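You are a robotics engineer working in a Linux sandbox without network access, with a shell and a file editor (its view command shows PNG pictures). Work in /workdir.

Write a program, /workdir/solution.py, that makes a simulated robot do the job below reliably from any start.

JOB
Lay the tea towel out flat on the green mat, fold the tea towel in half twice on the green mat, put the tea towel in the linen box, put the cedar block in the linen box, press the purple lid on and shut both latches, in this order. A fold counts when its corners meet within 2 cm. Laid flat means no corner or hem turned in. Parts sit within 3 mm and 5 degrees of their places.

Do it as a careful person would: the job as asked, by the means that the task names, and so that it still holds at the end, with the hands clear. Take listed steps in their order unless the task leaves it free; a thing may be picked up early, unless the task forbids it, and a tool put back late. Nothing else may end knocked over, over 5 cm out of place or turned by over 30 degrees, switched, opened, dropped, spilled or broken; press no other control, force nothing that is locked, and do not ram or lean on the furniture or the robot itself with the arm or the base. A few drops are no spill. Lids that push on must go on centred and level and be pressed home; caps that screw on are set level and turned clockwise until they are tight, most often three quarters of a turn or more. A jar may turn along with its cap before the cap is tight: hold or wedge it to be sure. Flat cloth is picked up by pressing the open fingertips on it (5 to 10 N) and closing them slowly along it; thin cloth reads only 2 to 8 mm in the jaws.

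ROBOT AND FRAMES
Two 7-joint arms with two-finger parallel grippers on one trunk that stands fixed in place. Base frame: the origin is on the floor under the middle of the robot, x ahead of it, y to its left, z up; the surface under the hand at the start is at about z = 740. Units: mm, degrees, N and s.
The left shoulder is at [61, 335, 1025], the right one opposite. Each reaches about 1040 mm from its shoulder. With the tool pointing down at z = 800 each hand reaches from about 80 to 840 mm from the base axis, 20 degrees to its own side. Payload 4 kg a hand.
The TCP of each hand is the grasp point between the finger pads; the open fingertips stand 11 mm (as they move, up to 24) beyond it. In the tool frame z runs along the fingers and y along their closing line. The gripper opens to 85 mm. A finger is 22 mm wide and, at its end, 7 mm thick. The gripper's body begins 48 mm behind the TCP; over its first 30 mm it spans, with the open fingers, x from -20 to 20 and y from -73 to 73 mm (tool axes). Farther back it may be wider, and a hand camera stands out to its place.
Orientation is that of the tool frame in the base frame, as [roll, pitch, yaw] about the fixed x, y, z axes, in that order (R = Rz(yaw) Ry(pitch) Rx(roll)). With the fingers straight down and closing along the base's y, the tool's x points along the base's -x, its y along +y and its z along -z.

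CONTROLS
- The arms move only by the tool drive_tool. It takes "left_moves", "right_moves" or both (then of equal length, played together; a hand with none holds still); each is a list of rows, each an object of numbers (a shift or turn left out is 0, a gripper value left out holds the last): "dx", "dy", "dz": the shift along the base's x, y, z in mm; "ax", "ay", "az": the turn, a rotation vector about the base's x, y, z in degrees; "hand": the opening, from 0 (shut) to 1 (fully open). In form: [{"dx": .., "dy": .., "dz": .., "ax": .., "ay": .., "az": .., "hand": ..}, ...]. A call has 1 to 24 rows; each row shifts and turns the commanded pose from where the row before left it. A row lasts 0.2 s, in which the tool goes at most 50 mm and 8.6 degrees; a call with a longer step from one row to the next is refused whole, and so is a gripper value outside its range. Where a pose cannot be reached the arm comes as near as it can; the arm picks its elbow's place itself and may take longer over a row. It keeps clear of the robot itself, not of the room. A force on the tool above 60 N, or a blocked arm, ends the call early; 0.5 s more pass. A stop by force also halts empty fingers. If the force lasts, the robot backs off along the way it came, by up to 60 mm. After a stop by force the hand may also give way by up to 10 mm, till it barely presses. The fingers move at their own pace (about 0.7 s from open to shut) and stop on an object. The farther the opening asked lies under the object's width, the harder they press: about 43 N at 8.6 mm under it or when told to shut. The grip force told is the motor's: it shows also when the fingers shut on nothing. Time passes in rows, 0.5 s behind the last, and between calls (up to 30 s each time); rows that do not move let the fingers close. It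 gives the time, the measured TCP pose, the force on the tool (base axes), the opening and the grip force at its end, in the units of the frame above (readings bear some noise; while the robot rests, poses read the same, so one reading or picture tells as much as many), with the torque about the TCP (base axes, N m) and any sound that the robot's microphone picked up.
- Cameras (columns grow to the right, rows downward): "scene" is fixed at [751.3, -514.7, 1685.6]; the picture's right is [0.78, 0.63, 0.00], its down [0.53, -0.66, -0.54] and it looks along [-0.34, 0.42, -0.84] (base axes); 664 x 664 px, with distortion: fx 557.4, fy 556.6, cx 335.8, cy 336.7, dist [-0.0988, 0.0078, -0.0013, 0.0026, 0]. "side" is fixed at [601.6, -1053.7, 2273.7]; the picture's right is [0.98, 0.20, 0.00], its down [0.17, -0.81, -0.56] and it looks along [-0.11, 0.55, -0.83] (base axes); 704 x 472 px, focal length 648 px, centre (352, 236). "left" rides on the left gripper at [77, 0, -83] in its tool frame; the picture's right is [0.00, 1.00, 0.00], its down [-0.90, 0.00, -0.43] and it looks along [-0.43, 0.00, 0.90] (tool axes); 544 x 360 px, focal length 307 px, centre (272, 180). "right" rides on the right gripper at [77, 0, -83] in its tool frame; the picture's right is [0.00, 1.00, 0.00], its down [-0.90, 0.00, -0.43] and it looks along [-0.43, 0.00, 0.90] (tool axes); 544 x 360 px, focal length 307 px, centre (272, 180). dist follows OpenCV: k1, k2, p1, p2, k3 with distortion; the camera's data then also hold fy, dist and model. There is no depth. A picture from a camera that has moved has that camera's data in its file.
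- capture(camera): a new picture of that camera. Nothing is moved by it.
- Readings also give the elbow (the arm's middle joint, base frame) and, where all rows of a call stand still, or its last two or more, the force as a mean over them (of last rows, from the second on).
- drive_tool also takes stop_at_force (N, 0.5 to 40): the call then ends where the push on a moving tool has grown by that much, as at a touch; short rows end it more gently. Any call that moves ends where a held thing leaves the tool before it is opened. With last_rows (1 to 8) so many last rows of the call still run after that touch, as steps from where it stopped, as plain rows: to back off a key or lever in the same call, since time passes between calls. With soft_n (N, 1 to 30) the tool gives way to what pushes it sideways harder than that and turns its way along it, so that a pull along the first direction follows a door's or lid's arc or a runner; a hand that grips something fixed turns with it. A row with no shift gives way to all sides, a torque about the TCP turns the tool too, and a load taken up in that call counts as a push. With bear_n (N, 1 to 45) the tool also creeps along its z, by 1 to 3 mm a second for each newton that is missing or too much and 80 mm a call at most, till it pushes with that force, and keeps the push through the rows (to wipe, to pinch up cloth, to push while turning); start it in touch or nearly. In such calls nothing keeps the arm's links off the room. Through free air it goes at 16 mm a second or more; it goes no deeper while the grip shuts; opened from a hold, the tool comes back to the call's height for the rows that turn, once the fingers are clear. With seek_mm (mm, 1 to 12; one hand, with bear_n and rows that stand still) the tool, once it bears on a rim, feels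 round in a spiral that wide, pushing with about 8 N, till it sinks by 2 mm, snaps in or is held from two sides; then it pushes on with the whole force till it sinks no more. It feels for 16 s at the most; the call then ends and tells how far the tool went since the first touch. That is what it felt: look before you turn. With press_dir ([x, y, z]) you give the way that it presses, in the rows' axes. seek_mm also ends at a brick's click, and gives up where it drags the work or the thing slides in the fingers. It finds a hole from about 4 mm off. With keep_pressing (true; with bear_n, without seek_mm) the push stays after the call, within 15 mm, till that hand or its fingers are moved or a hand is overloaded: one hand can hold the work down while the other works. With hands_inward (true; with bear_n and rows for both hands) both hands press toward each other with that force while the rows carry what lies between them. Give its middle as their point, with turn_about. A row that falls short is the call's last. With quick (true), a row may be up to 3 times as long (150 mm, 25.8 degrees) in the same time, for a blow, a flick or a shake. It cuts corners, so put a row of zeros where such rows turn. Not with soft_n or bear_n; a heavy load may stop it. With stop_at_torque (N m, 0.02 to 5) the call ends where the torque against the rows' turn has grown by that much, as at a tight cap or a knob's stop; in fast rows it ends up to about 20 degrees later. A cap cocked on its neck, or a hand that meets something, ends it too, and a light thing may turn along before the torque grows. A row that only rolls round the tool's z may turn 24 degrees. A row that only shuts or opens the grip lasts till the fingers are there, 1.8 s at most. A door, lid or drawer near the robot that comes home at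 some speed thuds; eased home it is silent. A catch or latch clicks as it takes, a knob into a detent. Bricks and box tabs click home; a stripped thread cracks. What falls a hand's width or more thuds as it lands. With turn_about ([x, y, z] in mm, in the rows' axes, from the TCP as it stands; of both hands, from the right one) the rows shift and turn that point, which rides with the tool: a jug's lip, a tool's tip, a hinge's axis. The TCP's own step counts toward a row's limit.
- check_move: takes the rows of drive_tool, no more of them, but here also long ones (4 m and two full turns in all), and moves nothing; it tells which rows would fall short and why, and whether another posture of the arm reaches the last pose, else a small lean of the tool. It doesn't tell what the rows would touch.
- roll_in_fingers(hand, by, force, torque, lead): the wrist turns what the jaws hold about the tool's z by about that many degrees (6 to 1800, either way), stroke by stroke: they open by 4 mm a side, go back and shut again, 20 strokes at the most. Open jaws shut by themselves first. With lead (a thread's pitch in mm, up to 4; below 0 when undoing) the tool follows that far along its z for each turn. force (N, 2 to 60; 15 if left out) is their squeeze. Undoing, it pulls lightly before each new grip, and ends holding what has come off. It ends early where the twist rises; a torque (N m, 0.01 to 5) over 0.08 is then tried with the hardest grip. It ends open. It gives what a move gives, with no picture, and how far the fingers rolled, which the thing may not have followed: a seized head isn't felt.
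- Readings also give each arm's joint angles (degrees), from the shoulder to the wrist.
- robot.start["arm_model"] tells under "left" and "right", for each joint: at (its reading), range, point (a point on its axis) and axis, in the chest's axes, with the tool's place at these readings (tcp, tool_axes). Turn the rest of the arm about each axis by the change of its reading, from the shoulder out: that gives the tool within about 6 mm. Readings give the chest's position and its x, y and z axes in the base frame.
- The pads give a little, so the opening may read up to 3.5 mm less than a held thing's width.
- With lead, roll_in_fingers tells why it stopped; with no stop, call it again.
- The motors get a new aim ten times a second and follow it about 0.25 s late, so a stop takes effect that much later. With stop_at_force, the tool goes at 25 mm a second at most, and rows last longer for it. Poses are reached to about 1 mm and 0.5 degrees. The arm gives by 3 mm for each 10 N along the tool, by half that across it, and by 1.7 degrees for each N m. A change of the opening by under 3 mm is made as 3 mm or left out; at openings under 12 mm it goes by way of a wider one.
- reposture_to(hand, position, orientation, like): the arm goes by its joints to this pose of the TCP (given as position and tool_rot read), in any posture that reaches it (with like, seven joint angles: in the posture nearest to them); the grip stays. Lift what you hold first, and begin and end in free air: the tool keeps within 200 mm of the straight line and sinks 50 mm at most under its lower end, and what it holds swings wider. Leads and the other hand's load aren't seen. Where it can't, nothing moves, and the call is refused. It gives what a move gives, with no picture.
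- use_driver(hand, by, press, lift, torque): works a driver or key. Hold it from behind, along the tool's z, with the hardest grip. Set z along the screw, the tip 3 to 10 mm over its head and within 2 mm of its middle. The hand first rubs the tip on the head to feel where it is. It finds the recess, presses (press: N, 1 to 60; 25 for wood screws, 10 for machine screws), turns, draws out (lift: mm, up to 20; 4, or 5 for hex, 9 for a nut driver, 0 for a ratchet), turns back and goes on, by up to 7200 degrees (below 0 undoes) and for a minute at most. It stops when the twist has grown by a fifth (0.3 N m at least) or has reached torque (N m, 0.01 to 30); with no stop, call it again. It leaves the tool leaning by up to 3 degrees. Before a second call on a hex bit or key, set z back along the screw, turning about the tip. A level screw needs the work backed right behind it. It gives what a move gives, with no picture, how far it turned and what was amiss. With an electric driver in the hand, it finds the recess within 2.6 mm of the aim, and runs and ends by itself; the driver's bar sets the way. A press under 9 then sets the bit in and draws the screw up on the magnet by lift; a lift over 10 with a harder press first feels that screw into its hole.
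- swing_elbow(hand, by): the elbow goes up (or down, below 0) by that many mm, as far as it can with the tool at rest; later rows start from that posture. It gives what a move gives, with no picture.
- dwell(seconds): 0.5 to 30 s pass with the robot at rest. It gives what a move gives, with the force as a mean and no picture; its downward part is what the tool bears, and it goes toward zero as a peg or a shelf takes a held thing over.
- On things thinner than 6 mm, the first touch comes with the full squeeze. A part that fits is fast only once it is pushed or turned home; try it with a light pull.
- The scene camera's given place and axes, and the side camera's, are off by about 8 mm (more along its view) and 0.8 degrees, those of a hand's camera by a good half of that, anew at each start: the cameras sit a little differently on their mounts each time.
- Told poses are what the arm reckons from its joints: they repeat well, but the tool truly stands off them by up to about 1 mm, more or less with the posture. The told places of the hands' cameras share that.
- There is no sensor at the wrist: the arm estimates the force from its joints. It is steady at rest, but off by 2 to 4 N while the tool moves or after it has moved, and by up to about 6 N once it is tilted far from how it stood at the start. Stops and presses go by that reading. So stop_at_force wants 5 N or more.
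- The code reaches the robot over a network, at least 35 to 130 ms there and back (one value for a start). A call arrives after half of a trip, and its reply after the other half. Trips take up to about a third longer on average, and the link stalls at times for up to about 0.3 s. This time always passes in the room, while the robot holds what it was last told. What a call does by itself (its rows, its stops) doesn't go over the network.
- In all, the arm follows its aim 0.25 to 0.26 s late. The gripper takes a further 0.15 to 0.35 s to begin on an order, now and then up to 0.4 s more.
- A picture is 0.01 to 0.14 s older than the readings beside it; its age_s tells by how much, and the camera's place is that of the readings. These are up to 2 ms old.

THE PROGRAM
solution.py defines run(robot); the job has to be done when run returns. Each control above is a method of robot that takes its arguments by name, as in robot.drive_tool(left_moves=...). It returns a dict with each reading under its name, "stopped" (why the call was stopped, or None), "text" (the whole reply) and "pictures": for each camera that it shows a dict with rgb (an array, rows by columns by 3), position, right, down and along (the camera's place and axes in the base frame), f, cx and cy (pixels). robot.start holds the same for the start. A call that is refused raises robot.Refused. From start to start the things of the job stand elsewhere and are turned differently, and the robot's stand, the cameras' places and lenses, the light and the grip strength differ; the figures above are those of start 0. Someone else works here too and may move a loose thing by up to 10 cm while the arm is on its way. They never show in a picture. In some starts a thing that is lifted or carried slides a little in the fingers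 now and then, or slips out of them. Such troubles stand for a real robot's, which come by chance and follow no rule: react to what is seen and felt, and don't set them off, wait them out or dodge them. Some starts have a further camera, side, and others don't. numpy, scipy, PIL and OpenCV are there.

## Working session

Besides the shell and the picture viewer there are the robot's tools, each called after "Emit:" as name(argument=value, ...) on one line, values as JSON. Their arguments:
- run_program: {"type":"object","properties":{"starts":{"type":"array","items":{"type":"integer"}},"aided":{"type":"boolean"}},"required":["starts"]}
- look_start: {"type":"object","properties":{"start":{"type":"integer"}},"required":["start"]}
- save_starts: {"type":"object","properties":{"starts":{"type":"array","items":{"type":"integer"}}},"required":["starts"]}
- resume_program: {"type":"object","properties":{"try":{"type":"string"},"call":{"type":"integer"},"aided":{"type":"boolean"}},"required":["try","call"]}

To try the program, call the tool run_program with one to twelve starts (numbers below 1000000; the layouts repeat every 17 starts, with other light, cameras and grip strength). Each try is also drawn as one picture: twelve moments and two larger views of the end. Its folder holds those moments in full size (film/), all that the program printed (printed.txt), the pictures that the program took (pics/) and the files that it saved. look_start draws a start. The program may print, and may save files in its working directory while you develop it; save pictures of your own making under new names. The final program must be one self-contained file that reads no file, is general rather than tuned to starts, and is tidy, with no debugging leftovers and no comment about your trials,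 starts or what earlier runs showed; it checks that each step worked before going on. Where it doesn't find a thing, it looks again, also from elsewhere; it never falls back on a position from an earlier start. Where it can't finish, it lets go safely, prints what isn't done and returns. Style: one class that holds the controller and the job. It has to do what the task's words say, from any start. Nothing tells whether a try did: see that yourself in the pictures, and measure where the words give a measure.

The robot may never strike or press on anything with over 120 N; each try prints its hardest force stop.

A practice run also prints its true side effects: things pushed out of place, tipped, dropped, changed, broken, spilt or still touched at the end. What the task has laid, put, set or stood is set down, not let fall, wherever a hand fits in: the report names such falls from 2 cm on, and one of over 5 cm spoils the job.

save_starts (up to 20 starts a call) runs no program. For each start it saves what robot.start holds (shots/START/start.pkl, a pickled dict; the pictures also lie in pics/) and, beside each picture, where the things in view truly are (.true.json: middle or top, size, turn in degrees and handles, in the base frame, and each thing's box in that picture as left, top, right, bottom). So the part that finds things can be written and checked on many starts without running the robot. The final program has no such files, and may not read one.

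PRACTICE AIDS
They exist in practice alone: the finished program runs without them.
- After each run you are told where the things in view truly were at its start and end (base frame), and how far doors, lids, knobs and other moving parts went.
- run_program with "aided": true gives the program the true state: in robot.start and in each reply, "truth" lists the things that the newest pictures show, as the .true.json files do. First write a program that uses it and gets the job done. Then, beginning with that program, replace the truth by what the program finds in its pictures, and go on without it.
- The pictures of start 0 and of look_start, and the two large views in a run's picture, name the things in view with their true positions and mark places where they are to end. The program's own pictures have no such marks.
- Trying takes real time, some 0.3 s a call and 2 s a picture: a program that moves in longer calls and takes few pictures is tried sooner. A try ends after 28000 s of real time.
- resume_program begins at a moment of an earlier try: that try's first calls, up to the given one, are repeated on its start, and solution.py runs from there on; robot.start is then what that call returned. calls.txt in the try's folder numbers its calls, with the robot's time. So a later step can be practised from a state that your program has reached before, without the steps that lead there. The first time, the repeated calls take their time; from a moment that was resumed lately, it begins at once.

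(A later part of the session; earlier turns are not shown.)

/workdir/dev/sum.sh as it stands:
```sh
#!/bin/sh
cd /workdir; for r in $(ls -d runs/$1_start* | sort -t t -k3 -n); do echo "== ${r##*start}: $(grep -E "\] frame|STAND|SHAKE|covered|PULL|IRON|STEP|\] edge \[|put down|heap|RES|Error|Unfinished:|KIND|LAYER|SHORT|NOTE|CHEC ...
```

```bash
cd /workdir && cat src/75_lid.py; awk '/STEP done press/{f=1} f' runs/083_start150/log.txt | cut -c1-230 | head -50
```

```text
    # ---------------------------------------------------------------- the lid

    def find_lid(self):
        for _ in range(3):
            near = self.find('lid', self.see_lid, 450, 90)
            hand = self.nearer_hand(near)
            lid = self.fit_lid([self.look_at(hand, near[:2] + [x, 0], 450, SIDE[hand] * 90) for x in (-60, 70)], near)
            self.say('lid', lid)
            if lid is not None:
                lid[4:] *= norm(lid[4:]) > 3
                return lid
        raise Unfinished('it does not show how the lid lies')

    def lid_grip(self, hand, lid):
        """The pose of a hand that holds the lid by its handle."""
        yaw = lid[3] + 180 * (abs(self.winding(hand, lid, lid[3])) > 90)
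        return self.backed(self.aim(hand, lid[:3], yaw, lid[4:]), finger_length(HANDLE_SIZE[1]) - 3.5)

    def can_hold_lid(self, hand, lid):
        pose = self.lid_grip(hand, lid)
        return all(self.reaches(hand, self.backed(pose, distance)[:3], pose[4:]) for distance in (0, 100))

    def take_lid(self, hand, lid):
        """Grips the lid's handle after a last look from close by; tells whether it is between the fingers."""
        for _ in range(3):
            self.go({hand: self.backed(self.lid_grip(hand, lid), 100)}, opening={hand: 36})
            seen = self.see_handle(self.shoot(hand), lid)
            self.say('handle', seen, lid)
            if seen is None:
                return False
            moved, lid = norm(seen[:2] - lid[:2]), seen
            if moved < 4:
                break
        pose = self.lid_grip(hand, lid)
        self.move({hand: self.backed(pose, 14)}, step=25)
        self.move({hand: self.backed(pose, -25)}, step=3, stop_at_force=5)
        self.grip([hand], 0)
        self.trace('gripped', [hand])
        return self.holds_lid(hand)

    def holds_lid(self, hand):
        return abs(self.opening(hand) - HANDLE_SIZE[1]) < 5

    def lid_slide(self, hand):
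        """How far the held lid sits off the fingers' middle, along the tool's x axis."""
        pose, plane = self.pose(hand), self.grid((60, 0), (32, 30), 0.5)
        points = pose[:3] + np.insert(plane, 2, 20, axis=2) @ tool_axes(pose[3], pose[4:]).T
        green = cv2.GaussianBlur(self.sample(self.shoot(hand), points[..., :2], points[..., 2])[0][..., 1], (0, 0), 1)
        for blob in self.blobs(green < np.percentile(green, [8, 75]).mean(), 9)[:1]:
            return np.percentile(plane[blob][:, 0], 99) - HANDLE_SIZE[0] / 2
        return 0.0

    def carry_lid(self, hand, goal):
        """Sets the gripped lid down at the goal, a level pose of the lid, allowing for any slide in the fingers.
        Where it stays up on a rim, it is tried a little to each side."""
        start, pose = self.pose(hand), self.lid_grip(hand, goal)
        height = max(start[2] + 18 + 100 * math.sin(math.radians(norm(start[4:]))), pose[2] + 26)
        self.lift([hand], 12, step=6)
        self.move({hand: [np.r_[start[:2], height, start[3:]], np.r_[pose[:2], height, pose[3:]], shifted(pose, dz=22)]}, step=25)
        for offset in ((0, 0), (-3, 0), (3, 0), (0, -3), (0, 3), (-5.5, 0), (5.5, 0)):
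            if not self.holds_lid(hand):
                break
            there = shifted(pose, *(toward(pose[3]) * self.lid_slide(hand) + turn2(goal[3]) @ offset))
            self.move({hand: shifted(there, dz=20)})
            self.move({hand: shifted(there, dz=-8)}, step=2, stop_at_force=8)
            self.say('lid down', offset, self.pose(hand)[2] - pose[2])
            if self.pose(hand)[2] < pose[2] + 4.5 or goal[2] < RIM_Z - 10 or offset == (5.5, 0):
                break
            self.move({hand: shifted(there, dz=20)}, step=8)
        self.grip([hand], 42)
        self.lift([hand], 60)

    def measure_box(self):
        """The box's place as the mean of two opposite views, whose errors cancel."""
        for _ in range(3):
            box = self.find_box()
            hand = self.nearer_hand(box)
            views = [self.see_box(self.look_at(hand, box, 310, SIDE[hand] * yaw), box) for yaw in (90, 270)]
            if all(view is not None for view in views) and norm(views[0][:2] - views[1][:2]) < 6:
                return views[0] + np.r_[views[1][:2] - views[0][:2], wrap(views[1][2] - views[0][2], 180)] / 2
        return box

    def press_lid(self, hand, lid):
        """Presses on the middle of the lid; tells whether that then lies as low as it does when it is home."""
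        pose = self.at_tip(hand, lid[:3], self.lid_grip(hand, lid)[3], (0, 0), 0)
        self.go({hand: shifted(pose, dz=60)}, opening={hand: 0})
        self.move({hand: shifted(pose, dz=10)})
        self.drive({hand: [{}] * 12}, bear_n=32, press_dir=[0, 0, -1])
        self.trace('press', [hand])
        height = self.pose(hand)[2] - finger_length(0)
        self.lift([hand], 80)
        return height < LID_HOME_Z + 5.5

    def put_lid_on(self):
        """Brings the lid on to the box and presses it home. A lid that lies where the hand at the box cannot take it
        level goes on to the mat first."""
        box = self.places['box']
        hand = self.nearer_hand(box)
        for _ in range(16):
            lid = self.find_lid()
            level = norm(lid[4:]) < 3
            on_box = level and lid[2] > RIM_Z - 10 and norm(lid[:2] - box[:2]) < 12
            if on_box and self.press_lid(hand, lid):
                self.places['lid'] = lid[[0, 1, 3]]
                return
            if on_box or level and lid[2] < TABLE_Z + 30 and self.can_hold_lid(hand, lid):
                box = self.measure_box()
                carrier, goal = hand, np.r_[box[:2], LID_HOME_Z, box[2], 0, 0]
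            else:
                carrier = hand if self.can_hold_lid(hand, lid) else other(hand)
                goal = np.r_[self.on_mat(-10, 10, HANDLE_HEIGHT), self.mat[2], 0, 0]
            if self.take_lid(carrier, lid):
                self.carry_lid(carrier, goal)
                self.places['lid'] = goal[[0, 1, 3]]
            else:
                self.grip([carrier], 42)
        raise Unfinished('the lid is not on the box')

    # ---------------------------------------------------------------- the latches

    def latch_way(self, hand, place, out):
        """Poses along which the side of the shut fingers comes down beside a latch, lifts it by its tip and swings it
        over the lid."""
        arc = [(190, 130), (190, 19), (178, 19), (178, 34), (176, 45), (171, 54), (164, 61), (157, 65), (151, 66)]
        across = toward(wrap(heading(out), 180) - SIDE[hand] * 90)
        for slope in sorted(range(-9, 52, 3), key=lambda slope: abs(slope - 7)):
            way = [self.at_tip(hand, np.r_[place + out * (reach + 11), TABLE_Z + z], wrap(heading(out), 180) + 180, across * slope, 0)
                   for reach, z in arc]
            if all(self.reaches(hand, pose[:3], pose[4:]) for pose in way):
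                return way
        raise Unfinished('a latch is out of reach')

    def see_latch(self, picture, lid, out):
        """How far a latch stands out from the lid's middle, and where along it the fingers have the most room."""
        plane, turn = self.grid((185, 0), (55, 66)), turn2(heading(out))
        tone, _ = self.sample(picture, lid[:2] + plane @ turn.T, LID_HOME_Z + 5)
        reach = max((plane[blob][:, 0].max() for blob in self.blobs(self.shows('purple', tone))[:1]), default=0)
        tone, _ = self.sample(picture, lid[:2] + plane @ turn.T, TABLE_Z + 32)
        clutter = plane[(tone[..., 0] > 0.4) & (plane[..., 0] > 175) & (plane[..., 0] < 222)][:, 1]
        aside = min((0, -18, 18, -33, 33), key=lambda aside: np.sum(np.abs(clutter - aside) < 32) // 40)
        return reach, lid[:2] + turn @ [0, aside]

    def hold_box(self, hand, lid):
        """Leaves a hand pressing on the lid, so that the light box stays in its place; tells whether it does."""
        tip = np.r_[lid[:2] + turn2(wrap(lid[3], 180)) @ [35, SIDE[hand] * 52], LID_HOME_Z - 3]
        lean = self.least_lean(hand, tip + [0, 0, 90])
        if lean is None:
            raise Unfinished('the box is out of reach')
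        pose = self.at_tip(hand, tip, self.bearing(hand, tip) + SIDE[hand] * 315, lean, 0)
        self.send({other(hand): self.rest_pose(other(hand))}, opening=0)
        if not self.send({hand: shifted(pose, dz=60)}, opening=0):
            return False
        self.raise_elbows(SIDE)
        self.move({hand: shifted(pose, dz=10)})
        pressed = self.drive({hand: [{}] * 10}, bear_n=26, press_dir=[0, 0, -1], keep_pressing=True)
        self.say('hold', self.pose(hand) - pose); self.trace('hold')
        return pressed and np.all(np.abs(self.pose(hand) - pose)[:3] < (15, 15, 9))

    def shut_latch(self, hand, place, out, hangs):
        """Swings a latch up if it hangs open, and pushes it home."""
        way, inward = self.latch_way(hand, place, out), [*map(float, -out), 0.0]
        if (self.travel({hand: [self.level(hand), shifted(way[0], dy=SIDE[hand] * 120, dz=50), shifted(way[0], dz=50), shifted(way[1], dz=75)]})
                and self.move({hand: way[1] if hangs else way[-3]}, step=5, stop_at_force=8)):
            if hangs:
                self.move({hand: way[2]}, step=3, stop_at_force=6)
                self.drive({hand: [{}] * 4}, bear_n=6, press_dir=inward)
                rise = [self.row(a, a + (b - a) / 4) for a, b in zip(way[2:], way[3:]) for _ in range(4)]
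                self.drive({hand: rise}, bear_n=6, press_dir=inward)
                self.trace('risen', [hand])
            self.drive({hand: [{}] * 8}, bear_n=14, press_dir=inward)
            self.trace('pushed', [hand])
            self.move({hand: shifted(self.pose(hand), *(out * 15), 5)})
        self.travel({hand: self.level(hand)})

    def shut_latches(self):
        """Shuts the latches. They count as home when they look it and the box stood still while they were pushed."""
        lid = np.insert(self.places['lid'], 2, LID_HOME_Z)
        hand, held_at = self.nearer_hand(lid), None
        for _ in range(6):
            picture = self.look_at(hand, lid, 380, SIDE[hand] * 90)
            seen = self.see_handle(picture, np.r_[lid[:2], LID_HOME_Z, lid[3], 0, 0])
            if seen is None:
                lid = self.find_lid()
                continue
            lid = seen
            latches = [(*self.see_latch(picture, lid, out), out) for out in (toward(lid[3]), -toward(lid[3]))]
            self.say('latches', latches[0][0], latches[1][0], latches[0][1] - lid[:2]); self.tl()
            if held_at is not None and norm(lid[:2] - held_at) < 7 and all(reach < LATCH_SHUT for reach, _, _ in latches):
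                return
            if self.hold_box(other(hand), lid):
                held_at = lid[:2]
                for reach, place, out in latches:
                    self.shut_latch(hand, place, out, reach > LATCH_SHUT)
                    self.travel({hand: shifted(self.pose(hand), dy=SIDE[hand] * 150)})
            self.lift([other(hand)], 70)
            self.send({other(hand): self.rest_pose(other(hand))})
        raise Unfinished('the latches are not both shut')
[496s 2191r] STEP done press the lid 
[499s 2196r] cap 70 right look_at [[630,-292,744],[621,-287,744],[624,-291,755],[629,-288,746]] 0.3 767.0
[499s 2196r] latches 162.0 162.0 [0.0, 0.0]
[499s 2197r] cap 71 scene x [[630,-292,744],[621,-287,744],[624,-291,755],[629,-288,746]] 0.3 767.0
[499s 2197r] x lid [526.0, -367.0, 807.0] -180.0 0 box [526.0, -367.0, 775.0] 180.0 latches 118.5 118.5
[511s 2210r] hold [1.4, -2.9, 9.2, -0.3, 1.3, -1.2]
[511s 2210r] hold L [556,-310,839,262,16,-20] z=839.2 F=[-6.3,4.8,25.5] w=0.0 g=35 j=[64,66,41,45,-46,53,-115] R [430,-601,990,-200,0,0] z=989.7 F=[0.3,-0.5,-1.8] w=0.0 g=35 j=[-55,26,-29,86,13,70,4] 
[512s 2212r] SHORT left [556.5, -310.1, 909.2, 262.3, 15.9, -20.2] err [-2.2, 3.2, -28.8, 0.1, -1.2, 0.9] [63, 64, 41, 40, -44, 60, -118] [554.3, -306.9, 880.4, 262.4, 14.7, -19.3]
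[512s 2212r] TEXT ["left joints allow a turn about the tool's z of: [320.0, -60.0]"]
[521s 2222r] cap 72 right look_at [[632,-294,744],[623,-289,744],[625,-294,755],[630,-291,746]] 0.3 767.0
[521s 2222r] latches 162.0 162.0 [0.0, 0.0]
[521s 2223r] cap 73 scene x [[632,-294,744],[623,-289,744],[625,-294,755],[630,-291,746]] 0.3 767.0
[521s 2223r] x lid [528.0, -370.0, 807.0] -180.0 0 box [528.0, -370.0, 775.0] 180.0 latches 118.6 118.6
[536s 2243r] hold [2.4, -2.3, 9.2, -0.4, 0.8, -1.2]
[536s 2243r] hold L [559,-312,839,262,15,-20] z=839.2 F=[-6.2,5.5,26.4] w=0.0 g=36 j=[63,67,40,43,-45,54,-116] R [429,-599,990,-200,0,0] z=989.9 F=[1.2,-0.3,0.2] w=0.0 g=35 j=[-55,25,-28,87,12,69,4] 
[537s 2246r] SHORT left [559.0, -311.7, 909.2, 262.2, 15.4, -20.2] err [-2.6, 1.3, -29.2, 0.0, -0.7, 0.9] [63, 65, 40, 38, -43, 60, -119] [556.4, -310.4, 880.0, 262.3, 14.7, -19.3]
[537s 2246r] TEXT ["left joints allow a turn about the tool's z of: [320.0, -60.0]"]
[547s 2260r] cap 74 right look_at [[634,-296,744],[625,-291,744],[627,-296,755],[633,-293,746]] 0.3 767.0
[547s 2260r] latches 163.0 162.0 [0.0, 0.0]
[547s 2262r] cap 75 scene x [[634,-296,744],[625,-291,744],[627,-296,755],[633,-293,746]] 0.3 767.0
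[547s 2262r] x lid [530.0, -371.0, 807.0] 180.0 0 box [530.0, -371.0, 775.0] 180.0 latches 118.7 118.7
[560s 2278r] hold [2.4, -2.6, 9.3, 0.1, 1.0, -0.9]
[560s 2278r] hold L [561,-314,839,263,16,-20] z=839.3 F=[-5.0,5.6,26.4] w=0.0 g=35 j=[63,67,39,41,-43,54,-117] R [430,-601,990,-200,0,0] z=989.6 F=[2.4,-0.5,-3.3] w=0.0 g=35 j=[-54,26,-27,87,12,70,5] 
[562s 2280r] SHORT left [561.3, -314.1, 909.3, 262.7, 15.6, -20.0] err [-2.2, 2.8, -27.5, 0.1, -0.7, 0.8] [62, 65, 39, 37, -41, 61, -120] [559.1, -311.3, 881.8, 262.8, 14.9, -19.2]
[562s 2280r] TEXT ["left joints allow a turn about the tool's z of: [320.0, -60.0]"]
[572s 2292r] cap 76 right look_at [[636,-299,744],[626,-294,744],[629,-298,755],[634,-295,746]] 0.2 767.0
[572s 2292r] latches 162.0 163.0 [0.0, 0.0]
[572s 2294r] cap 77 scene x [[636,-299,744],[626,-294,744],[629,-298,755],[634,-295,746]] 0.2 767.0
[572s 2294r] x lid [531.0, -374.0, 807.0] -180.0 0 box [531.0, -374.0, 775.0] 180.0 latches 118.7 118.7
[585s 2312r] hold [2.4, -3.2, 9.5, -0.3, 1.0, -1.3]
[585s 2312r] hold L [562,-317,839,262,17,-22] z=839.2 F=[-4.2,4.7,25.5] w=0.0 g=35 j=[63,66,37,45,-43,49,-115] R [429,-601,991,-200,0,0] z=991.2 F=[0.2,-0.2,-0.8] w=0.0 g=35 j=[-54,25,-26,87,11,70,6] 
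[586s 2314r] SHORT left [562.5, -316.8, 909.2, 262.2, 16.8, -21.9] err [-2.1, 4.0, -28.1, 0.5, -1.0, 1.1] [63, 64, 38, 41, -41, 56, -119] [560.4, -312.8, 881.1, 262.8, 15.9, -20.8]
[586s 2314r] TEXT ["left joints allow a turn about the tool's z of: [320.0, -60.0]"]
[596s 2328r] cap 78 right look_at [[638,-302,744],[629,-297,744],[631,-302,755],[636,-298,746]] 0.3 767.0
[596s 2328r] latches 162.0 162.0 [0.0, 0.0]
[596s 2330r] cap 79 scene x [[638,-302,744],[629,-297,744],[631,-302,755],[636,-298,746]] 0.3 767.0
[596s 2330r] x lid [534.0, -377.0, 807.0] 180.0 0 box [534.0, -377.0, 775.0] 180.0 latches 118.8 118.8
[610s 2355r] hold [2.1, -4.3, 9.7, -0.3, 0.9, -1.0]
[610s 2355r] hold L [564,-321,839,262,17,-22] z=839.4 F=[-3.7,4.8,26.6] w=0.0 g=35 j=[62,67,35,42,-41,51,-117] R [430,-599,992,-200,0,0] z=991.5 F=[1.1,1.9,0.1] w=0.0 g=36 j=[-53,25,-24,87,10,70,6] 
[611s 2358r] SHORT left [564.3, -321.2, 909.4, 262.3, 16.7, -21.6] err [-2.4, 3.8, -29.7, 0.1, -1.0, 0.8] [62, 64, 36, 39, -39, 57, -120] [561.9, -317.4, 879.7, 262.4, 15.7, -20.8]
[611s 2358r] TEXT ["left joints allow a turn about the tool's z of: [320.0, -60.0]"]
[622s 2382r] cap 80 right look_at [[640,-306,744],[631,-301,744],[634,-305,755],[639,-302,746]] 0.3 767.0
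[622s 2382r] latches 162.0 163.0 [0.0, 0.0]
[622s 2384r] cap 81 scene x [[640,-306,744],[631,-301,744],[634,-305,755],[639,-302,746]] 0.3 767.0
[622s 2384r] x lid [536.0, -381.0, 807.0] 180.0 0 box [536.0, -381.0, 775.0] 180.0 latches 118.9 118.9
[635s 2415r] hold [1.7, -2.0, 9.6, -0.3, 1.3, -1.0]
[635s 2415r] hold L [566,-323,839,262,17,-22] z=839.3 F=[-5.4,4.6,25.6] w=0.0 g=35 j=[62,67,34,42,-39,50,-118] R [430,-599,990,-200,0,0] z=989.7 F=[1.6,-0.3,-1.7] w=0.0 g=35 j=[-52,25,-24,87,11,70,6] 
[637s 2419r] SHORT left [566.1, -322.6, 909.3, 262.2, 17.1, -21.6] err [-2.1, 3.0, -26.5, 0.2, -1.2, 0.7] [61, 64, 34, 37, -37, 57, -121] [564.0, -319.6, 882.8, 262.4, 15.9, -20.9]
[637s 2419r] TEXT ["left joints allow a turn about the tool's z of: [320.0, -60.0]"]
[643s 2428r] STEP trouble the latches are not both shut
```

```bash
cd /workdir && grep -h "] hold \[" runs/083*/log.txt runs/07[012]*/log.txt runs/069*/log.txt | grep -v "^\[[6-9][0-9][0-9]s 2[3-9]" | sed -E 's/.*hold //' | sort -t, -k3 -n | awk 'NR%3==0' | tr '\n' ' ' | cut -c1-1200; echo; awk '/RES2/{f=1} f' runs/083_start152/log.txt | cut -c1-260 | head -48
```

```text
[0.8, -2.2, 5.5, -0.2, 0.8, -0.6] [-0.1, -2.3, 5.8, -0.3, 0.7, -0.9] [1.9, -2.3, 6.1, -0.0, 0.9, -1.0] [1.0, -1.2, 6.4, -0.1, 0.6, -0.8] [1.2, -2.5, 6.5, -0.0, 0.7, -0.9] [1.3, -1.7, 6.7, -0.0, 0.8, -0.7] [2.0, -2.8, 6.9, 0.1, 0.6, -0.8] [1.8, -1.4, 7.1, -0.2, 0.8, -0.5] [1.9, -2.1, 7.4, -0.0, 0.4, -0.8] [1.9, -2.9, 7.6, -0.2, 1.0, -1.2] [1.9, -2.0, 8.3, -0.1, 0.7, -1.1] [2.4, -2.3, 9.2, -0.4, 0.8, -1.2] 

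[267s 1277r] RES2 [4.4, 10.5, 15.8, 13.5, 15.8]
[267s 1277r] CHECK [206.0, 142.0] 98.2 [142.6, 41.1]
[267s 1277r] OVER -0.0
[273s 1289r] cap 33 right look_at [[302,72,745],[305,69,744],[311,64,755],[301,63,758]] 0.3 759.0
[273s 1289r] OVER -0.0
[274s 1291r] ELBOW left [-6.5, 26.8, 45.3, 89.1, -19.6, 72.3, 34.8] [252.1, 358.9, 1398.0] [-10.5, 25.4, 38.4, 89.0, -16.2, 71.3, 31.6] [239.9, 370.1, 1402.9] None
[279s 1301r] cap 34 left look_close [[302,72,745],[305,69,744],[311,64,755],[301,63,758]] 0.3 759.0
[279s 1301r] side left [329.8, 72.8] [329.8, 71.8]
[279s 1303r] cap 35 right look_close [[302,72,745],[305,69,744],[311,64,755],[301,63,758]] 0.3 759.0
[279s 1303r] side right [428.8, 72.8] [428.8, 73.8]
[284s 1330r] pressed L [329,42,762,180,0,-3] z=761.6 F=[-0.7,1.2,10.3] w=68.4 g=3 j=[50,37,7,119,-18,22,-27] R [438,48,763,-179,-31,-2] z=763.2 F=[-4.9,0.0,11.2] w=68.8 g=4 j=[35,68,-2,51,-13,87,-31] 
[291s 1403r] swept L [331,16,770,180,0,-6] z=770.1 F=[0.6,6.3,14.3] w=8.0 g=33 j=[50,37,6,117,-19,22,-27] R [442,25,770,-179,-30,-4] z=769.6 F=[-0.1,10.2,11.8] w=2.9 g=6 j=[34,66,-1,53,-12,87,-31] 
[293s 1428r] SHORT right [441.1, -16.0, 831.3, -180.0, -30.9, -5.4] err [0.0, -9.5, -9.4, -0.6, -0.5, -1.3] [31, 59, 0, 59, -10, 91, -30] [441.1, -25.5, 821.9, -180.6, -31.4, -6.8]
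[293s 1428r] TEXT ["left joints allow a turn about the tool's z of: [290.0, -180.0]", "right joints allow a turn about the tool's z of: [100.0, -240.0]"]
[296s 1462r] cap 36 left layer_left [[307,-18,813],[308,-19,807],[310,-16,826],[304,-8,825]] 0.2 838.0
[296s 1462r] covered left 0 0
[296s 1464r] cap 37 right layer_left [[307,-18,813],[308,-19,807],[310,-16,827],[304,-8,825]] 0.2 838.0
[296s 1464r] covered right 25 79
[299s 1509r] NOTE stopped in row 15 (right hand): the held thing left the tool; the commanded pose is now the measured one
[299s 1509r] STEP IN False
[299s 1509r] put down ['left']
[312s 1582r] cap 38 left look_at_mat [[450,222,744],[442,217,744],[452,222,755],[446,229,751]] 0.2 789.0
[312s 1582r] RES0 [9.4, 10.0, 10.7, 15.7, 15.7]
[312s 1582r] limp 0.0 0 []
[312s 1582r] SHAKE [446.7, 121.4]
[333s 1686r] pinched L [447,121,774,90,0,0] z=774.5 F=[-0.5,0.7,7.0] w=5.1 g=6 j=[20,40,-12,107,14,33,48] 
[334s 1697r] lifted L [447,121,786,90,0,0] z=785.9 F=[-0.1,-0.8,-1.7] w=2.9 g=37 j=[19,39,-12,106,14,35,48] 
[343s 1752r] put down ['left']
[350s 1777r] cap 39 left look_at_mat [[541,-30,747],[545,-39,744],[446,-46,744],[434,-36,744]] 0.2 794.0
[350s 1778r] limp 0.0 0 ['shake']
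[361s 1789r] cap 40 right corners_below [[541,-30,747],[545,-39,744],[446,-46,744],[434,-36,744]] 0.2 794.0
[361s 1789r] corner [573.3, -137.2] -150.0 None
[367s 1796r] ELBOW left [2.8, 31.8, 62.0, 89.5, -28.2, 75.6, 42.8] [287.0, 328.0, 1379.0] [-11.4, 25.1, 36.3, 88.9, -14.8, 70.9, 29.7] [237.1, 372.0, 1404.0] None
[372s 1800r] cap 41 left corners_below [[541,-30,747],[545,-39,744],[446,-46,744],[434,-36,744]] 0.2 794.0
[372s 1800r] corner [547.8, -32.7] -172.0 [542.8, -27.2]
[390s 1861r] pinched L [519,-46,770,102,0,0] z=769.7 F=[1.8,-0.9,5.4] w=3.2 g=5 j=[39,54,1,72,-1,52,39] 
[391s 1866r] lifted L [519,-44,781,102,0,0] z=780.6 F=[1.3,-1.3,-1.5] w=2.9 g=4 j=[39,53,1,72,-1,53,39] 
[401s 1914r] train L [461,311,958,145,0,0] z=957.9 F=[0.4,-0.6,-0.6] w=2.9 g=4 j=[17,18,19,102,-7,60,39] R [430,-600,989,-200,0,0] z=989.4 F=[0.1,0.5,-0.6] w=44.1 g=0 j=[-26,23,14,88,-5,69,21] 
[406s 1934r] cap 42 right look_beside [[457,325,920],[497,228,746],[519,-36,744],[548,263,741]] 0.3 947.0
[426s 2004r] pinched R [504,-16,767,-83,0,0] z=766.9 F=[-5.2,-0.7,9.1] w=2.9 g=7 j=[13,57,-39,83,41,54,32] 
[428s 2010r] lifted R [506,-16,778,-83,0,0] z=778.1 F=[-1.6,-0.3,-0.8] w=2.9 g=7 j=[13,56,-39,83,40,55,32] 
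[434s 2033r] taut L [291,270,1056,145,0,0] z=1056.4 F=[0.9,-2.8,-0.6] w=2.9 g=4 j=[31,-9,13,113,2,76,17] R [290,-171,1057,-90,0,0] z=1056.8 F=[-0.5,1.6,-0.5] w=2.9 g=6 j=[-20,-3,-50,106,-2,75,60] 
[444s 2063r] cap 43 right look_beside [[573,282,755],[410,-22,758],[627,-164,741],[414,118,761]] 0.6 782.0
[444s 2063r] ends [430.7, -12.6, 743.0] [([408.0, -26.0], True), ([411.0, -22.0], False)]
[447s 2072r] cap 44 right corners_below [[573,282,755],[410,-22,758],[627,-164,741],[414,118,761]] 0.6 782.0
[462s 2111r] pinched R [430,-4,769,-210,1,1] z=768.7 F=[0.7,3.4,5.2] w=4.8 g=6 j=[44,44,4,97,-5,37,-66] 
[464s 2114r] lifted R [430,-5,780,-210,0,0] z=780.4 F=[1.5,3.9,-0.9] w=2.5 g=38 j=[44,43,4,97,-5,39,-66] 
[469s 2131r] taut L [292,182,1085,180,0,0] z=1085.2 F=[0.3,-2.8,-0.5] w=3.2 g=4 j=[49,-5,14,104,1,80,-34] R [290,-122,1084,-181,0,0] z=1084.1 F=[-0.2,2.6,-0.8] w=2.5 g=37 j=[39,0,-2,99,0,80,-42] in row 4 (left hand): the force 
```

```bash
cd /workdir && awk '/STEP F2/{f=1} f' runs/083_start153/log.txt | grep -v "^.*limp" | cut -c1-200 | head -60; grep -h "CHECK \[\(19\|20\|21\)\|OVER" runs/083*/log.txt | cut -c1-100
```

```text
[284s 1407r] STEP F2 True
[285s 1409r] ELBOW right [86.5, 20.9, 53.9, 125.5, -24.5, 44.1, -105.9] [76.9, -176.1, 1416.0] [86.5, 20.9, 54.0, 125.4, -24.4, 44.4, -106.0] [78.0, -176.0, 1415.9] None
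[288s 1415r] cap 32 left look_at_mat [[252,57,746],[252,58,744],[260,57,749],[246,47,759]] 0.3 768.0
[288s 1415r] RES2 [2.2, 19.9, 17.5, 9.5, 19.9]
[288s 1415r] CHECK [203.2, 145.5] 93.4 [137.8, 41.7]
[288s 1415r] SHAKE [304.7, -40.8]
[309s 1531r] pinched L [305,-43,770,90,0,0] z=770.4 F=[1.0,-0.3,5.6] w=4.5 g=3 j=[34,46,-33,105,38,39,-1] 
[311s 1542r] lifted L [304,-41,782,90,0,0] z=782.2 F=[-0.6,-0.1,-0.9] w=2.1 g=30 j=[34,45,-34,105,37,41,0] 
[320s 1611r] put down ['left']
[328s 1639r] cap 33 left look_at_mat [[398,115,744],[439,12,761],[352,-105,744],[429,-2,744]] 0.3 791.0
[333s 1649r] cap 34 left corners_below [[398,115,744],[439,12,761],[352,-105,744],[429,-2,744]] 0.3 791.0
[333s 1649r] corner [397.4, 114.7] -46.0 [399.4, 112.7]
[344s 1694r] pinched L [409,83,769,220,0,0] z=768.9 F=[1.3,-1.5,5.4] w=2.4 g=30 j=[31,39,-5,110,6,29,-80] 
[345s 1700r] lifted L [408,84,781,220,0,0] z=780.8 F=[-0.3,0.7,-0.7] w=2.4 g=30 j=[31,38,-5,109,6,32,-80] 
[354s 1746r] train L [410,258,958,215,0,0] z=958.0 F=[-0.9,0.0,-0.4] w=2.4 g=30 j=[11,12,0,109,0,57,-46] R [430,-600,989,-200,0,0] z=989.4 F=[-0.6,1.3,0.1] w=85.2 g=0 j=[-26,23,13,88,-6,69,21] 
[359s 1769r] cap 35 right look_beside [[414,276,924],[377,47,744],[465,-18,745],[372,224,753]] 0.3 947.0
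[372s 1818r] pinched R [432,-24,769,-64,0,0] z=769.3 F=[0.5,0.9,4.3] w=3.9 g=29 j=[12,53,-45,97,48,50,36] 
[373s 1825r] lifted R [430,-24,782,-64,0,0] z=782.4 F=[-1.3,0.0,-1.0] w=3.9 g=30 j=[12,52,-46,97,47,51,37] 
[380s 1862r] taut L [539,190,1057,215,0,0] z=1056.9 F=[0.0,-1.1,-1.0] w=2.4 g=30 j=[15,26,-1,70,0,83,-51] R [541,-192,1058,-90,0,0] z=1057.5 F=[-0.2,1.6,0.5] w=3.9 g=30 j=[-11,35,-53,68,27,88,53] in r
[389s 1912r] cap 36 right look_beside [[260,206,759],[403,-111,744],[270,-183,744],[403,51,744]] 0.5 782.0
[389s 1913r] ends [400.1, -93.0, 743.0] [([404.0, -112.0], True), ([402.0, -112.0], False)]
[392s 1927r] cap 37 right corners_below [[260,206,759],[403,-111,744],[270,-183,744],[403,51,744]] 0.5 782.0
[408s 1995r] pinched R [378,-94,769,-148,0,0] z=768.9 F=[-0.8,3.3,2.4] w=4.5 g=4 j=[14,42,-31,115,38,33,-40] 
[409s 1998r] lifted R [378,-96,783,-148,0,0] z=782.7 F=[-2.1,3.2,-1.9] w=4.5 g=3 j=[13,40,-32,114,37,35,-39] 
[415s 2020r] taut L [239,130,1085,180,0,0] z=1084.8 F=[0.9,-1.4,0.9] w=2.4 g=29 j=[37,-5,-9,104,0,81,-46] R [242,-173,1085,-180,0,0] z=1084.8 F=[-1.4,2.3,0.4] w=2.4 g=30 j=[-10,-12,-39,106,-7,82,-27] 
[423s 2050r] cap 38 scene sprung [[545,159,745],[511,-171,744],[260,-226,752],[280,151,761]] 0.9 770.0
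[429s 2058r] cap 39 left look_at_mat [[535,166,745],[511,-171,744],[260,-223,752],[289,153,761]] 0.9 770.0
[429s 2058r] frame [[272.0, 166.0], [540.0, 164.0], [535.0, -183.0], [260.0, -226.0]] dent 13.4 lack 44.9 bare [0.0, 0.0, 0.0, 3.5] share 92.8 gaps [14.8, 5.1, 1.0, 0.0]
[429s 2058r] TURN -1 [([272.0, 166.0], 0.0), ([260.0, -226.0], 0.35)]
[434s 2063r] cap 40 left corners_below [[535,166,745],[511,-171,744],[260,-223,752],[289,153,761]] 0.9 770.0
[434s 2064r] cap 41 right corners_below [[535,166,745],[511,-171,744],[260,-223,752],[289,153,761]] 0.9 770.0
[434s 2064r] KIND 3
[438s 2072r] pressed L [291,154,764,89,1,0] z=764.5 F=[0.3,0.8,11.2] w=49.2 g=2 j=[36,31,-2,136,10,10,42] R [279,-212,765,-90,1,-2] z=764.9 F=[-0.8,-1.4,11.2] w=49.2 g=1 j=[11,33,-26,142,69,17,-11] 
[441s 2080r] swept L [309,153,768,89,2,0] z=768.4 F=[-4.3,0.6,11.7] w=8.7 g=30 j=[35,31,-1,134,11,12,43] R [297,-212,768,-90,3,-2] z=768.3 F=[-6.9,0.3,10.0] w=6.3 g=14 j=[10,33,-26,140,68,18,-9] 
[447s 2100r] taut L [239,168,1057,90,0,0] z=1056.8 F=[1.2,-3.1,-0.4] w=2.4 g=11 j=[25,-8,-13,112,-1,76,51] R [240,-211,1058,-90,0,0] z=1058.0 F=[-0.5,4.3,-0.9] w=2.7 g=3 j=[-38,-21,-46,113,-15,81,86] 
[456s 2123r] cap 42 scene sprung [[243,181,745],[249,-212,750],[519,-217,744],[506,160,744]] 1.0 753.0
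[462s 2135r] cap 43 left look_at_mat [[243,181,745],[249,-212,750],[518,-216,749],[506,160,744]] 1.0 755.0
[462s 2136r] frame [[242.0, 177.0], [505.0, 177.0], [517.0, -219.0], [247.0, -217.0]] dent 2.0 lack 12.0 bare [3.4, 2.0, 3.1, 3.3] share 100.4 gaps [0.0, 1.8, 0.5, 2.5]
[462s 2136r] PULL 1 [123.0, 182.3] [127.0, -115.8] [24.5, 0.0] [20.5, 0.0]
[472s 2152r] pressed L [505,162,769,270,0,0] z=768.8 F=[-1.9,1.9,6.8] w=0.0 g=24 j=[38,45,28,101,-31,41,-82] R [508,-138,768,-270,0,0] z=768.4 F=[-2.6,0.1,7.1] w=0.0 g=24 j=[18,44,-7,97,8,38,-119] 
[474s 2158r] pulled L [527,162,769,270,0,0] z=768.9 F=[-4.4,-0.5,6.8] w=0.0 g=24 j=[37,47,29,96,-31,44,-83] R [528,-137,768,-270,0,0] z=768.5 F=[-7.0,-0.1,7.4] w=0.0 g=24 j=[17,46,-7,93,7,40,-118] 
[479s 2165r] cap 44 left look_at_mat [[265,185,745],[263,-207,750],[533,-215,749],[526,159,744]] 1.0 755.0
[479s 2166r] frame [[264.0, 182.0], [524.0, 176.0], [532.0, -218.0], [263.0, -212.0]] dent 2.7 lack 14.9 bare [3.3, 2.1, 3.1, 3.3] share 100.4 gaps [0.0, 2.8, 1.0, 2.5]
[479s 2166r] PULL -1 [-128.0, 116.8] [-133.0, -111.3] [-19.5, -0.0] [-14.5, -0.0]
[487s 2179r] pressed L [271,95,768,270,0,0] z=768.4 F=[0.5,0.8,5.9] w=0.0 g=16 j=[58,32,14,131,-27,18,-109] R [266,-133,768,-270,0,0] z=768.4 F=[-1.0,1.6,6.8] w=0.0 g=16 j=[49,31,7,137,-20,12,-112] 
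[488s 2183r] pulled L [253,95,768,270,0,0] z=768.5 F=[4.0,0.5,4.6] w=0.0 g=16 j=[60,32,14,133,-28,16,-111] R [254,-132,769,-270,1,1] z=768.6 F=[3.2,1.2,5.4] w=0.0 g=16 j=[51,30,7,139,-21,10,-113] 
[493s 2190r] cap 45 left look_at_mat [[250,185,745],[252,-208,750],[521,-213,750],[520,162,744]] 1.0 757.0
[493s 2190r] frame [[249.0, 182.0], [529.0, 175.0], [520.0, -216.0], [251.0, -212.0]] dent 8.1 lack 6.0 bare [3.2, 0.0, 3.3, 3.3] share 100.6 gaps [0.5, 13.7, 0.5, 2.1]
[493s 2190r] IRON left [529.3, 174.9] 13.7
[508s 2216r] cap 46 left look_at_mat [[267,201,745],[260,-191,750],[529,-203,745],[528,177,744]] 1.0 752.0
[508s 2217r] frame [[265.0, 199.0], [545.0, 192.0], [527.0, -205.0], [259.0, -195.0]] dent 9.8 lack 6.3 bare [0.0, 0.0, 3.3, 3.3] share 101.1 gaps [1.0, 15.2, 1.1, 2.5]
[508s 2217r] TURN -1 [([265.0, 199.0], 0.0), ([259.0, -195.0], 0.33)]
[513s 2223r] cap 47 left corners_below [[267,201,745],[260,-191,750],[529,-203,745],[528,177,744]] 1.0 752.0
[513s 2224r] cap 48 right corners_below [[267,201,745],[260,-191,750],[529,-203,745],[528,177,744]] 1.0 752.0
[513s 2224r] KIND 3
[518s 2235r] pressed L [286,183,765,82,1,0] z=764.9 F=[-1.2,3.0,11.5] w=48.9 g=2 j=[35,31,2,140,-4,7,69] R [279,-182,765,-88,1,0] z=765.1 F=[-2.1,1.3,11.2] w=48.9 g=1 j=[24,31,-12,141,49,9,8] 
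[520s 2244r] swept L [304,179,768,82,3,0] z=768.3 F=[-2.7,0.8,12.0] w=2.4 g=30 j=[35,30,3,138,-3,7,69] R [297,-180,768,-87,3,1] z=768.1 F=[-5.8,1.6,12.2] w=2.7 g=30 j=[23,31,-12,139,49,10,9] 
[528s 2288r] taut L [241,162,1058,90,0,0] z=1057.5 F=[0.1,-0.4,0.2] w=2.4 g=30 j=[41,-7,-1,111,0,76,47] R [241,-205,1058,-90,0,0] z=1057.5 F=[-0.3,1.0,0.1] w=2.4 g=30 j=[-23,-16,-40,113,-10,79,75] in 
[536s 2330r] cap 49 scene sprung [[518,176,750],[502,-209,760],[248,-214,751],[274,175,756]] 1.0 760.0
[542s 2342r] cap 50 left look_at_mat [[527,171,759],[516,-209,757],[248,-214,751],[273,175,756]] 1.0 759.0
[282s 1475r] CHECK [206.0, 145.0] 95.4 [142.9, 17.9]
[282s 1475r] OVER 3.0
[288s 1488r] OVER 3.0
[258s 1204r] CHECK [201.0, 142.0] 98.8 [141.0, 44.0]
[258s 1204r] OVER 2.0
[263s 1215r] OVER 2.0
[272s 1364r] CHECK [202.2, 144.3] 97.7 [143.6, 41.6]
[272s 1364r] OVER 0.0
[278s 1374r] OVER 0.0
[362s 1833r] CHECK [204.0, 143.0] 97.4 [142.3, 38.3]
[362s 1833r] OVER 1.0
[368s 1842r] OVER 1.0
[264s 1339r] CHECK [204.9, 144.5] 97.3 [142.1, 39.6]
[264s 1339r] OVER 2.0
[270s 1353r] OVER 2.0
[266s 1230r] CHECK [204.0, 144.0] 97.8 [143.0, 19.0]
[266s 1230r] OVER 0.0
[272s 1240r] OVER 0.0
[370s 1809r] CHECK [203.1, 143.9] 98.0 [142.1, 40.7]
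[370s 1809r] OVER -0.0
[376s 1823r] OVER -0.0
[331s 1721r] CHECK [203.0, 144.7] 96.5 [144.5, 44.8]
[331s 1721r] OVER 1.0
[337s 1733r] OVER 1.0
[607s 2781r] CHECK [205.0, 144.0] 96.2 [143.3, 39.5]
[607s 2781r] OVER 1.1
[613s 2790r] OVER 1.1
[267s 1277r] CHECK [206.0, 142.0] 98.2 [142.6, 41.1]
[267s 1277r] OVER -0.0
[273s 1289r] OVER -0.0
[288s 1415r] CHECK [203.2, 145.5] 93.4 [137.8, 41.7]
[271s 1363r] CHECK [205.4, 142.6] 96.5 [142.0, 42.0]
[271s 1363r] OVER 6.0
[277s 1375r] OVER 6.0
```

```bash
cd /workdir && awk '/RES2/{f=1} f' runs/083_start152/log.txt | grep -v limp | cut -c1-170 | sed -n '48,100p' | grep -v "pinched\|lifted\|swept\|pressed\|taut" ; echo; grep -v "limp\|pinched\|lifted\|swept\|pressed\|taut\|ELBOW\|KIND\|corners_below" runs/083_start153/log.txt | awk '$1>="[542s"' | cut -c1-190 | tail -22; for s in 143 144 145 146 147 148 149 150 151 152 154; do grep -B6 "covered right" runs/083_start$s/log.txt | grep swept | tail -1 | sed -E 's/.* R (\[[^ ]*) z=([0-9.]+) F=([^ ]*) w=([0-9.]+) g=([0-9]+).*/\1 \3 w=\4 g=\5/'; grep -h " over L" runs/083_start$s/log.txt | sed -E 's/.*L .* w=([0-9.]+) g=([0-9]+) .* R .* w=([0-9.]+) g=([0-9]+).*/     over Lw=\1 g=\2 Rw=\3 g=\4/';  done
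```

```text
[483s 2171r] cap 46 left look_at_mat [[585,208,761],[587,-141,754],[401,-191,751],[347,196,760]] 0.8 778.0
[483s 2172r] frame [[346.0, 199.0], [601.0, 212.0], [601.0, -147.0], [404.0, -194.0]] dent 20.2 lack 72.8 bare [3.2, 0.0, 0.0, 2.9] share 81.1 gaps [1.5, 5.1, 2.4, 0.7]
[483s 2172r] TURN -1 [([346.0, 199.0], 0.32), ([404.0, -194.0], 0.29)]
[490s 2177r] cap 47 left corners_below [[585,208,761],[587,-141,754],[401,-191,751],[347,196,760]] 0.8 778.0
[490s 2178r] cap 48 right corners_below [[585,208,761],[587,-141,754],[401,-191,751],[347,196,760]] 0.8 778.0
[490s 2178r] KIND 3
[512s 2268r] cap 49 scene sprung [[320,233,752],[310,-154,758],[551,-167,755],[591,208,744]] 1.0 761.0
[519s 2283r] cap 50 left look_at_mat [[320,233,752],[310,-154,758],[569,-167,761],[591,208,744]] 1.0 761.0
[519s 2284r] frame [[321.0, 232.0], [591.0, 212.0], [578.0, -174.0], [310.0, -162.0]] dent 5.5 lack 6.2 bare [3.4, 2.5, 4.2, 3.9] share 100.4 gaps [0.5, 4.0, 1.5, 1.4]
[523s 2291r] cap 51 right lies_down [[320,233,752],[310,-154,758],[569,-167,761],[591,208,744]] 1.0 761.0
[523s 2291r] STAND short right 3.6 [-13.2, 3.3] 3.5
[523s 2291r] TURN -1 [([321.0, 232.0], 0.34), ([310.0, -162.0], 0.39)]
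[528s 2299r] cap 52 left corners_below [[320,233,752],[310,-154,758],[569,-167,761],[591,208,744]] 1.0 761.0
[528s 2299r] cap 53 right corners_below [[320,233,752],[310,-154,758],[569,-167,761],[591,208,744]] 1.0 761.0
[528s 2300r] KIND 3
[550s 2421r] cap 54 scene sprung [[581,225,744],[556,-146,744],[296,-162,744],[312,230,754]] 1.0 757.0
[556s 2430r] cap 55 left look_at_mat [[581,225,744],[556,-146,744],[296,-162,744],[312,230,754]] 1.0 757.0
[556s 2431r] frame [[312.0, 232.0], [586.0, 223.0], [572.0, -170.0], [295.0, -163.0]] dent 16.1 lack 0.9 bare [0.0, 3.3, 0.0, 3.7] share 101.5 gaps [2.4, 2.2, 24.1, 1.4]
[556s 2431r] IRON right [572.3, -169.7] 24.1
[571s 2484r] ELBOW left [100.6, -38.9, 108.4, 89.3, 37.3, 79.2, -15.7] [120.8, 582.0, 1356.0] [128.4, -23.6, 161.8, 88.3, 7.8, 69.5, 11.9] [177.0, 449.0, 1411.1] None
[576s 2496r] cap 56 left look_at_mat [[595,202,744],[587,-177,744],[326,-194,744],[328,200,754]] 1.0 754.0
[576s 2497r] frame [[329.0, 202.0], [602.0, 204.0], [596.0, -190.0], [325.0, -195.0]] dent 12.2 lack 4.0 bare [3.5, 0.0, 0.0, 0.0] share 100.8 gaps [0.0, 5.7, 14.8, 5.0]
[576s 2497r] IRON left [601.8, 203.8] 5.7
[579s 2502r] ELBOW left [136.4, 42.3, 123.2, 97.3, -29.1, 81.3, -15.7] [-136.9, 121.0, 1332.0] [164.8, 10.7, 107.6, 97.5, 12.0, 72.2, -60.3] [-17.9, 295.1, 1437.0] None
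[593s 2544r] cap 57 left look_at_mat [[596,203,744],[587,-177,744],[326,-194,744],[328,200,754]] 1.0 754.0
[593s 2544r] frame [[330.0, 200.0], [602.0, 201.0], [596.0, -192.0], [324.0, -196.0]] dent 12.3 lack 3.0 bare [3.5, 0.0, 0.0, 0.0] share 100.6 gaps [1.0, 5.0, 14.8, 5.5]
[593s 2544r] IRON right [323.7, -196.2] 5.5
[595s 2546r] ELBOW left [122.7, -2.0, 48.7, 97.1, 26.7, 77.6, -78.1] [72.0, 335.0, 1444.9] [122.5, -1.6, 48.9, 96.8, 26.3, 77.7, -78.0] [70.0, 332.3, 1445.9] None
[608s 2583r] ELBOW left [100.1, -60.0, 78.9, 89.2, 59.5, 100.2, -34.5] [134.0, 684.2, 1240.9] [119.0, -25.5, 147.2, 88.6, 14.4, 70.3, 6.4] [160.9, 477.1, 1406.0] None
[609s 2586r] unwind left [118.8, -25.6, 147.1, 88.7, 14.5, 70.2, 6.4] [0.043859991060059715, 25, 0, 100, 0, 70, np.float64(-0.04385999106006011)]
[617s 2596r] unwound [-6.9, 16.0, -7.6, 102.7, 2.5, 61.5, -1.4]
[621s 2601r] cap 58 left look_at_mat [[596,203,744],[587,-177,744],[326,-194,744],[328,200,754]] 1.0 754.0
[621s 2602r] frame [[330.0, 200.0], [601.0, 202.0], [596.0, -193.0], [328.0, -200.0]] dent 12.3 lack 6.9 bare [3.5, 0.0, 0.0, 2.7] share 101.0 gaps [1.0, 4.2, 15.3, 4.6]
[621s 2602r] TURN -1 [([330.0, 200.0], 0.35), ([328.0, -200.0], 0.27)]
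[627s 2609r] cap 59 left corners_below [[596,203,744],[587,-177,744],[326,-194,744],[328,200,754]] 1.0 754.0
[627s 2610r] cap 60 right corners_below [[596,203,744],[587,-177,744],[326,-194,744],[328,200,754]] 1.0 754.0
[627s 2610r] KIND 3
[649s 2668r] cap 61 scene sprung [[298,229,752],[307,-157,753],[551,-160,761],[569,221,744]] 1.0 761.0
[655s 2674r] cap 62 left look_at_mat [[298,229,752],[307,-157,753],[561,-161,759],[569,221,744]] 1.0 759.0
[655s 2675r] frame [[299.0, 228.0], [573.0, 223.0], [570.0, -169.0], [296.0, -169.0]] dent 9.9 lack 1.0 bare [3.7, 2.5, 4.0, 0.0] share 102.8 gaps [0.5, 4.0, 1.6, 13.0]
[655s 2675r] back (most recent call last):
  File "solution.py", line 1801, in run
    s.work(); s.tl(); s.res(5)
    ~~~~~~^^

[590s 2536r] PULL -1 [-130.0, 115.3] [-131.5, -108.8] [-17.5, -0.0] [-16.0, -0.0]
[601s 2581r] pulled L [254,93,768,270,0,0] z=768.5 F=[3.8,0.8,6.6] w=0.0 g=24 j=[62,32,15,133,-29,17,-111] R [253,-128,768,-270,0,0] z=768.3 F=[4.1,-0.2,4.4] w=0.0 g=25 j=[53,30,9,138,-23,12
[607s 2593r] cap 56 left look_at_mat [[251,188,745],[251,-205,745],[523,-209,751],[514,157,744]] 1.0 759.0
[607s 2594r] frame [[250.0, 185.0], [526.0, 176.0], [520.0, -214.0], [251.0, -208.0]] dent 9.9 lack 5.9 bare [3.1, 0.0, 2.7, 3.3] share 100.3 gaps [0.5, 14.8, 2.5, 1.4]
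[607s 2594r] IRON left [526.1, 176.1] 14.8
[622s 2622r] cap 57 left look_at_mat [[277,213,744],[262,-182,745],[534,-195,750],[543,185,744]] 1.0 758.0
[622s 2623r] frame [[276.0, 210.0], [551.0, 200.0], [532.0, -200.0], [260.0, -184.0]] dent 7.6 lack 2.6 bare [2.0, 0.0, 3.0, 3.4] share 101.1 gaps [3.9, 13.0, 2.0, 2.1]
[622s 2623r] TURN -1 [([276.0, 210.0], 0.2), ([260.0, -184.0], 0.34)]
[651s 2692r] cap 60 scene sprung [[501,176,762],[503,-213,760],[245,-219,751],[250,166,757]] 1.0 762.0
[658s 2699r] cap 61 left look_at_mat [[516,176,756],[514,-213,758],[245,-219,751],[250,166,757]] 1.0 758.0
[658s 2700r] frame [[240.0, 176.0], [518.0, 175.0], [516.0, -217.0], [244.0, -223.0]] dent 7.1 lack 3.4 bare [0.0, 3.2, 3.4, 3.5] share 102.1 gaps [10.7, 2.0, 1.4, 0.5]
[658s 2700r] back (most recent call last):
    s.work(); s.tl(); s.res(5)
    ~~~~~~^^
    steps[0][1]()
    ~~~~~~~~~~~^^
    held = self.fold_ends(self.spread_towel(towel))
                          ~~~~~~~~~~~~~~~~~^^^^^^^
    elif self.tired(): pass
         ~~~~~~~~~~^^
    if s.now['time_s'] > s.limit: raise TimeoutError
                                  ^^^^^^^^^^^^^^^^^^
[388,7,770,-180,-31,-5] [-1.8,5.1,14.4] w=7.1 g=32
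     over Lw=6.5 g=34 Rw=6.5 g=29
[439,11,769,-180,-31,-5] [2.4,8.9,8.9] w=8.1 g=24
     over Lw=6.5 g=25 Rw=4.7 g=42
[390,10,770,-179,-31,-5] [-0.2,8.2,9.7] w=8.4 g=15
     over Lw=7.7 g=18 Rw=6.3 g=8
[390,13,770,-180,-31,-5] [-4.7,8.2,13.0] w=7.2 g=16
     over Lw=6.4 g=22 Rw=5.2 g=26
[494,17,770,-181,-31,-4] [-1.2,6.9,12.2] w=8.8 g=30
     over Lw=6.8 g=26 Rw=6.5 g=25
[392,20,770,-180,-31,-5] [-0.4,1.7,15.3] w=7.6 g=33
     over Lw=6.7 g=37 Rw=6.7 g=30
[393,10,770,-180,-31,-4] [-0.1,7.6,10.2] w=7.7 g=15
     over Lw=6.6 g=22 Rw=6.3 g=11
[497,8,770,-181,-31,-4] [1.8,7.7,12.2] w=2.1 g=44
     over Lw=6.7 g=30 Rw=1.7 g=44
[390,11,769,-180,-31,-5] [0.4,8.8,12.1] w=2.9 g=8
     over Lw=5.1 g=44 Rw=2.6 g=5
[442,25,770,-179,-30,-4] [-0.1,10.2,11.8] w=2.9 g=6
[434,22,770,-179,-31,-5] [-0.5,7.8,11.7] w=9.2 g=29
     over Lw=11.2 g=28 Rw=8.1 g=26
```

```bash
cd /workdir && for s in 150 151 152 144 147 154; do echo -n "$s:$(grep -B1 'covered right' runs/083_start$s/log.txt | grep cap | tail -1 | awk '{print $4}') "; done > /tmp/a; cat /tmp/a; python3 dev/t_z.py 083 400 3 $(cat /tmp/a) 152:35 153:32 150:$(grep ' over \[' runs/083_start150/log.txt | awk '{print $4}')
```

```text
150:45 151:62 152:37 144:37 147:38 154:38 
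```

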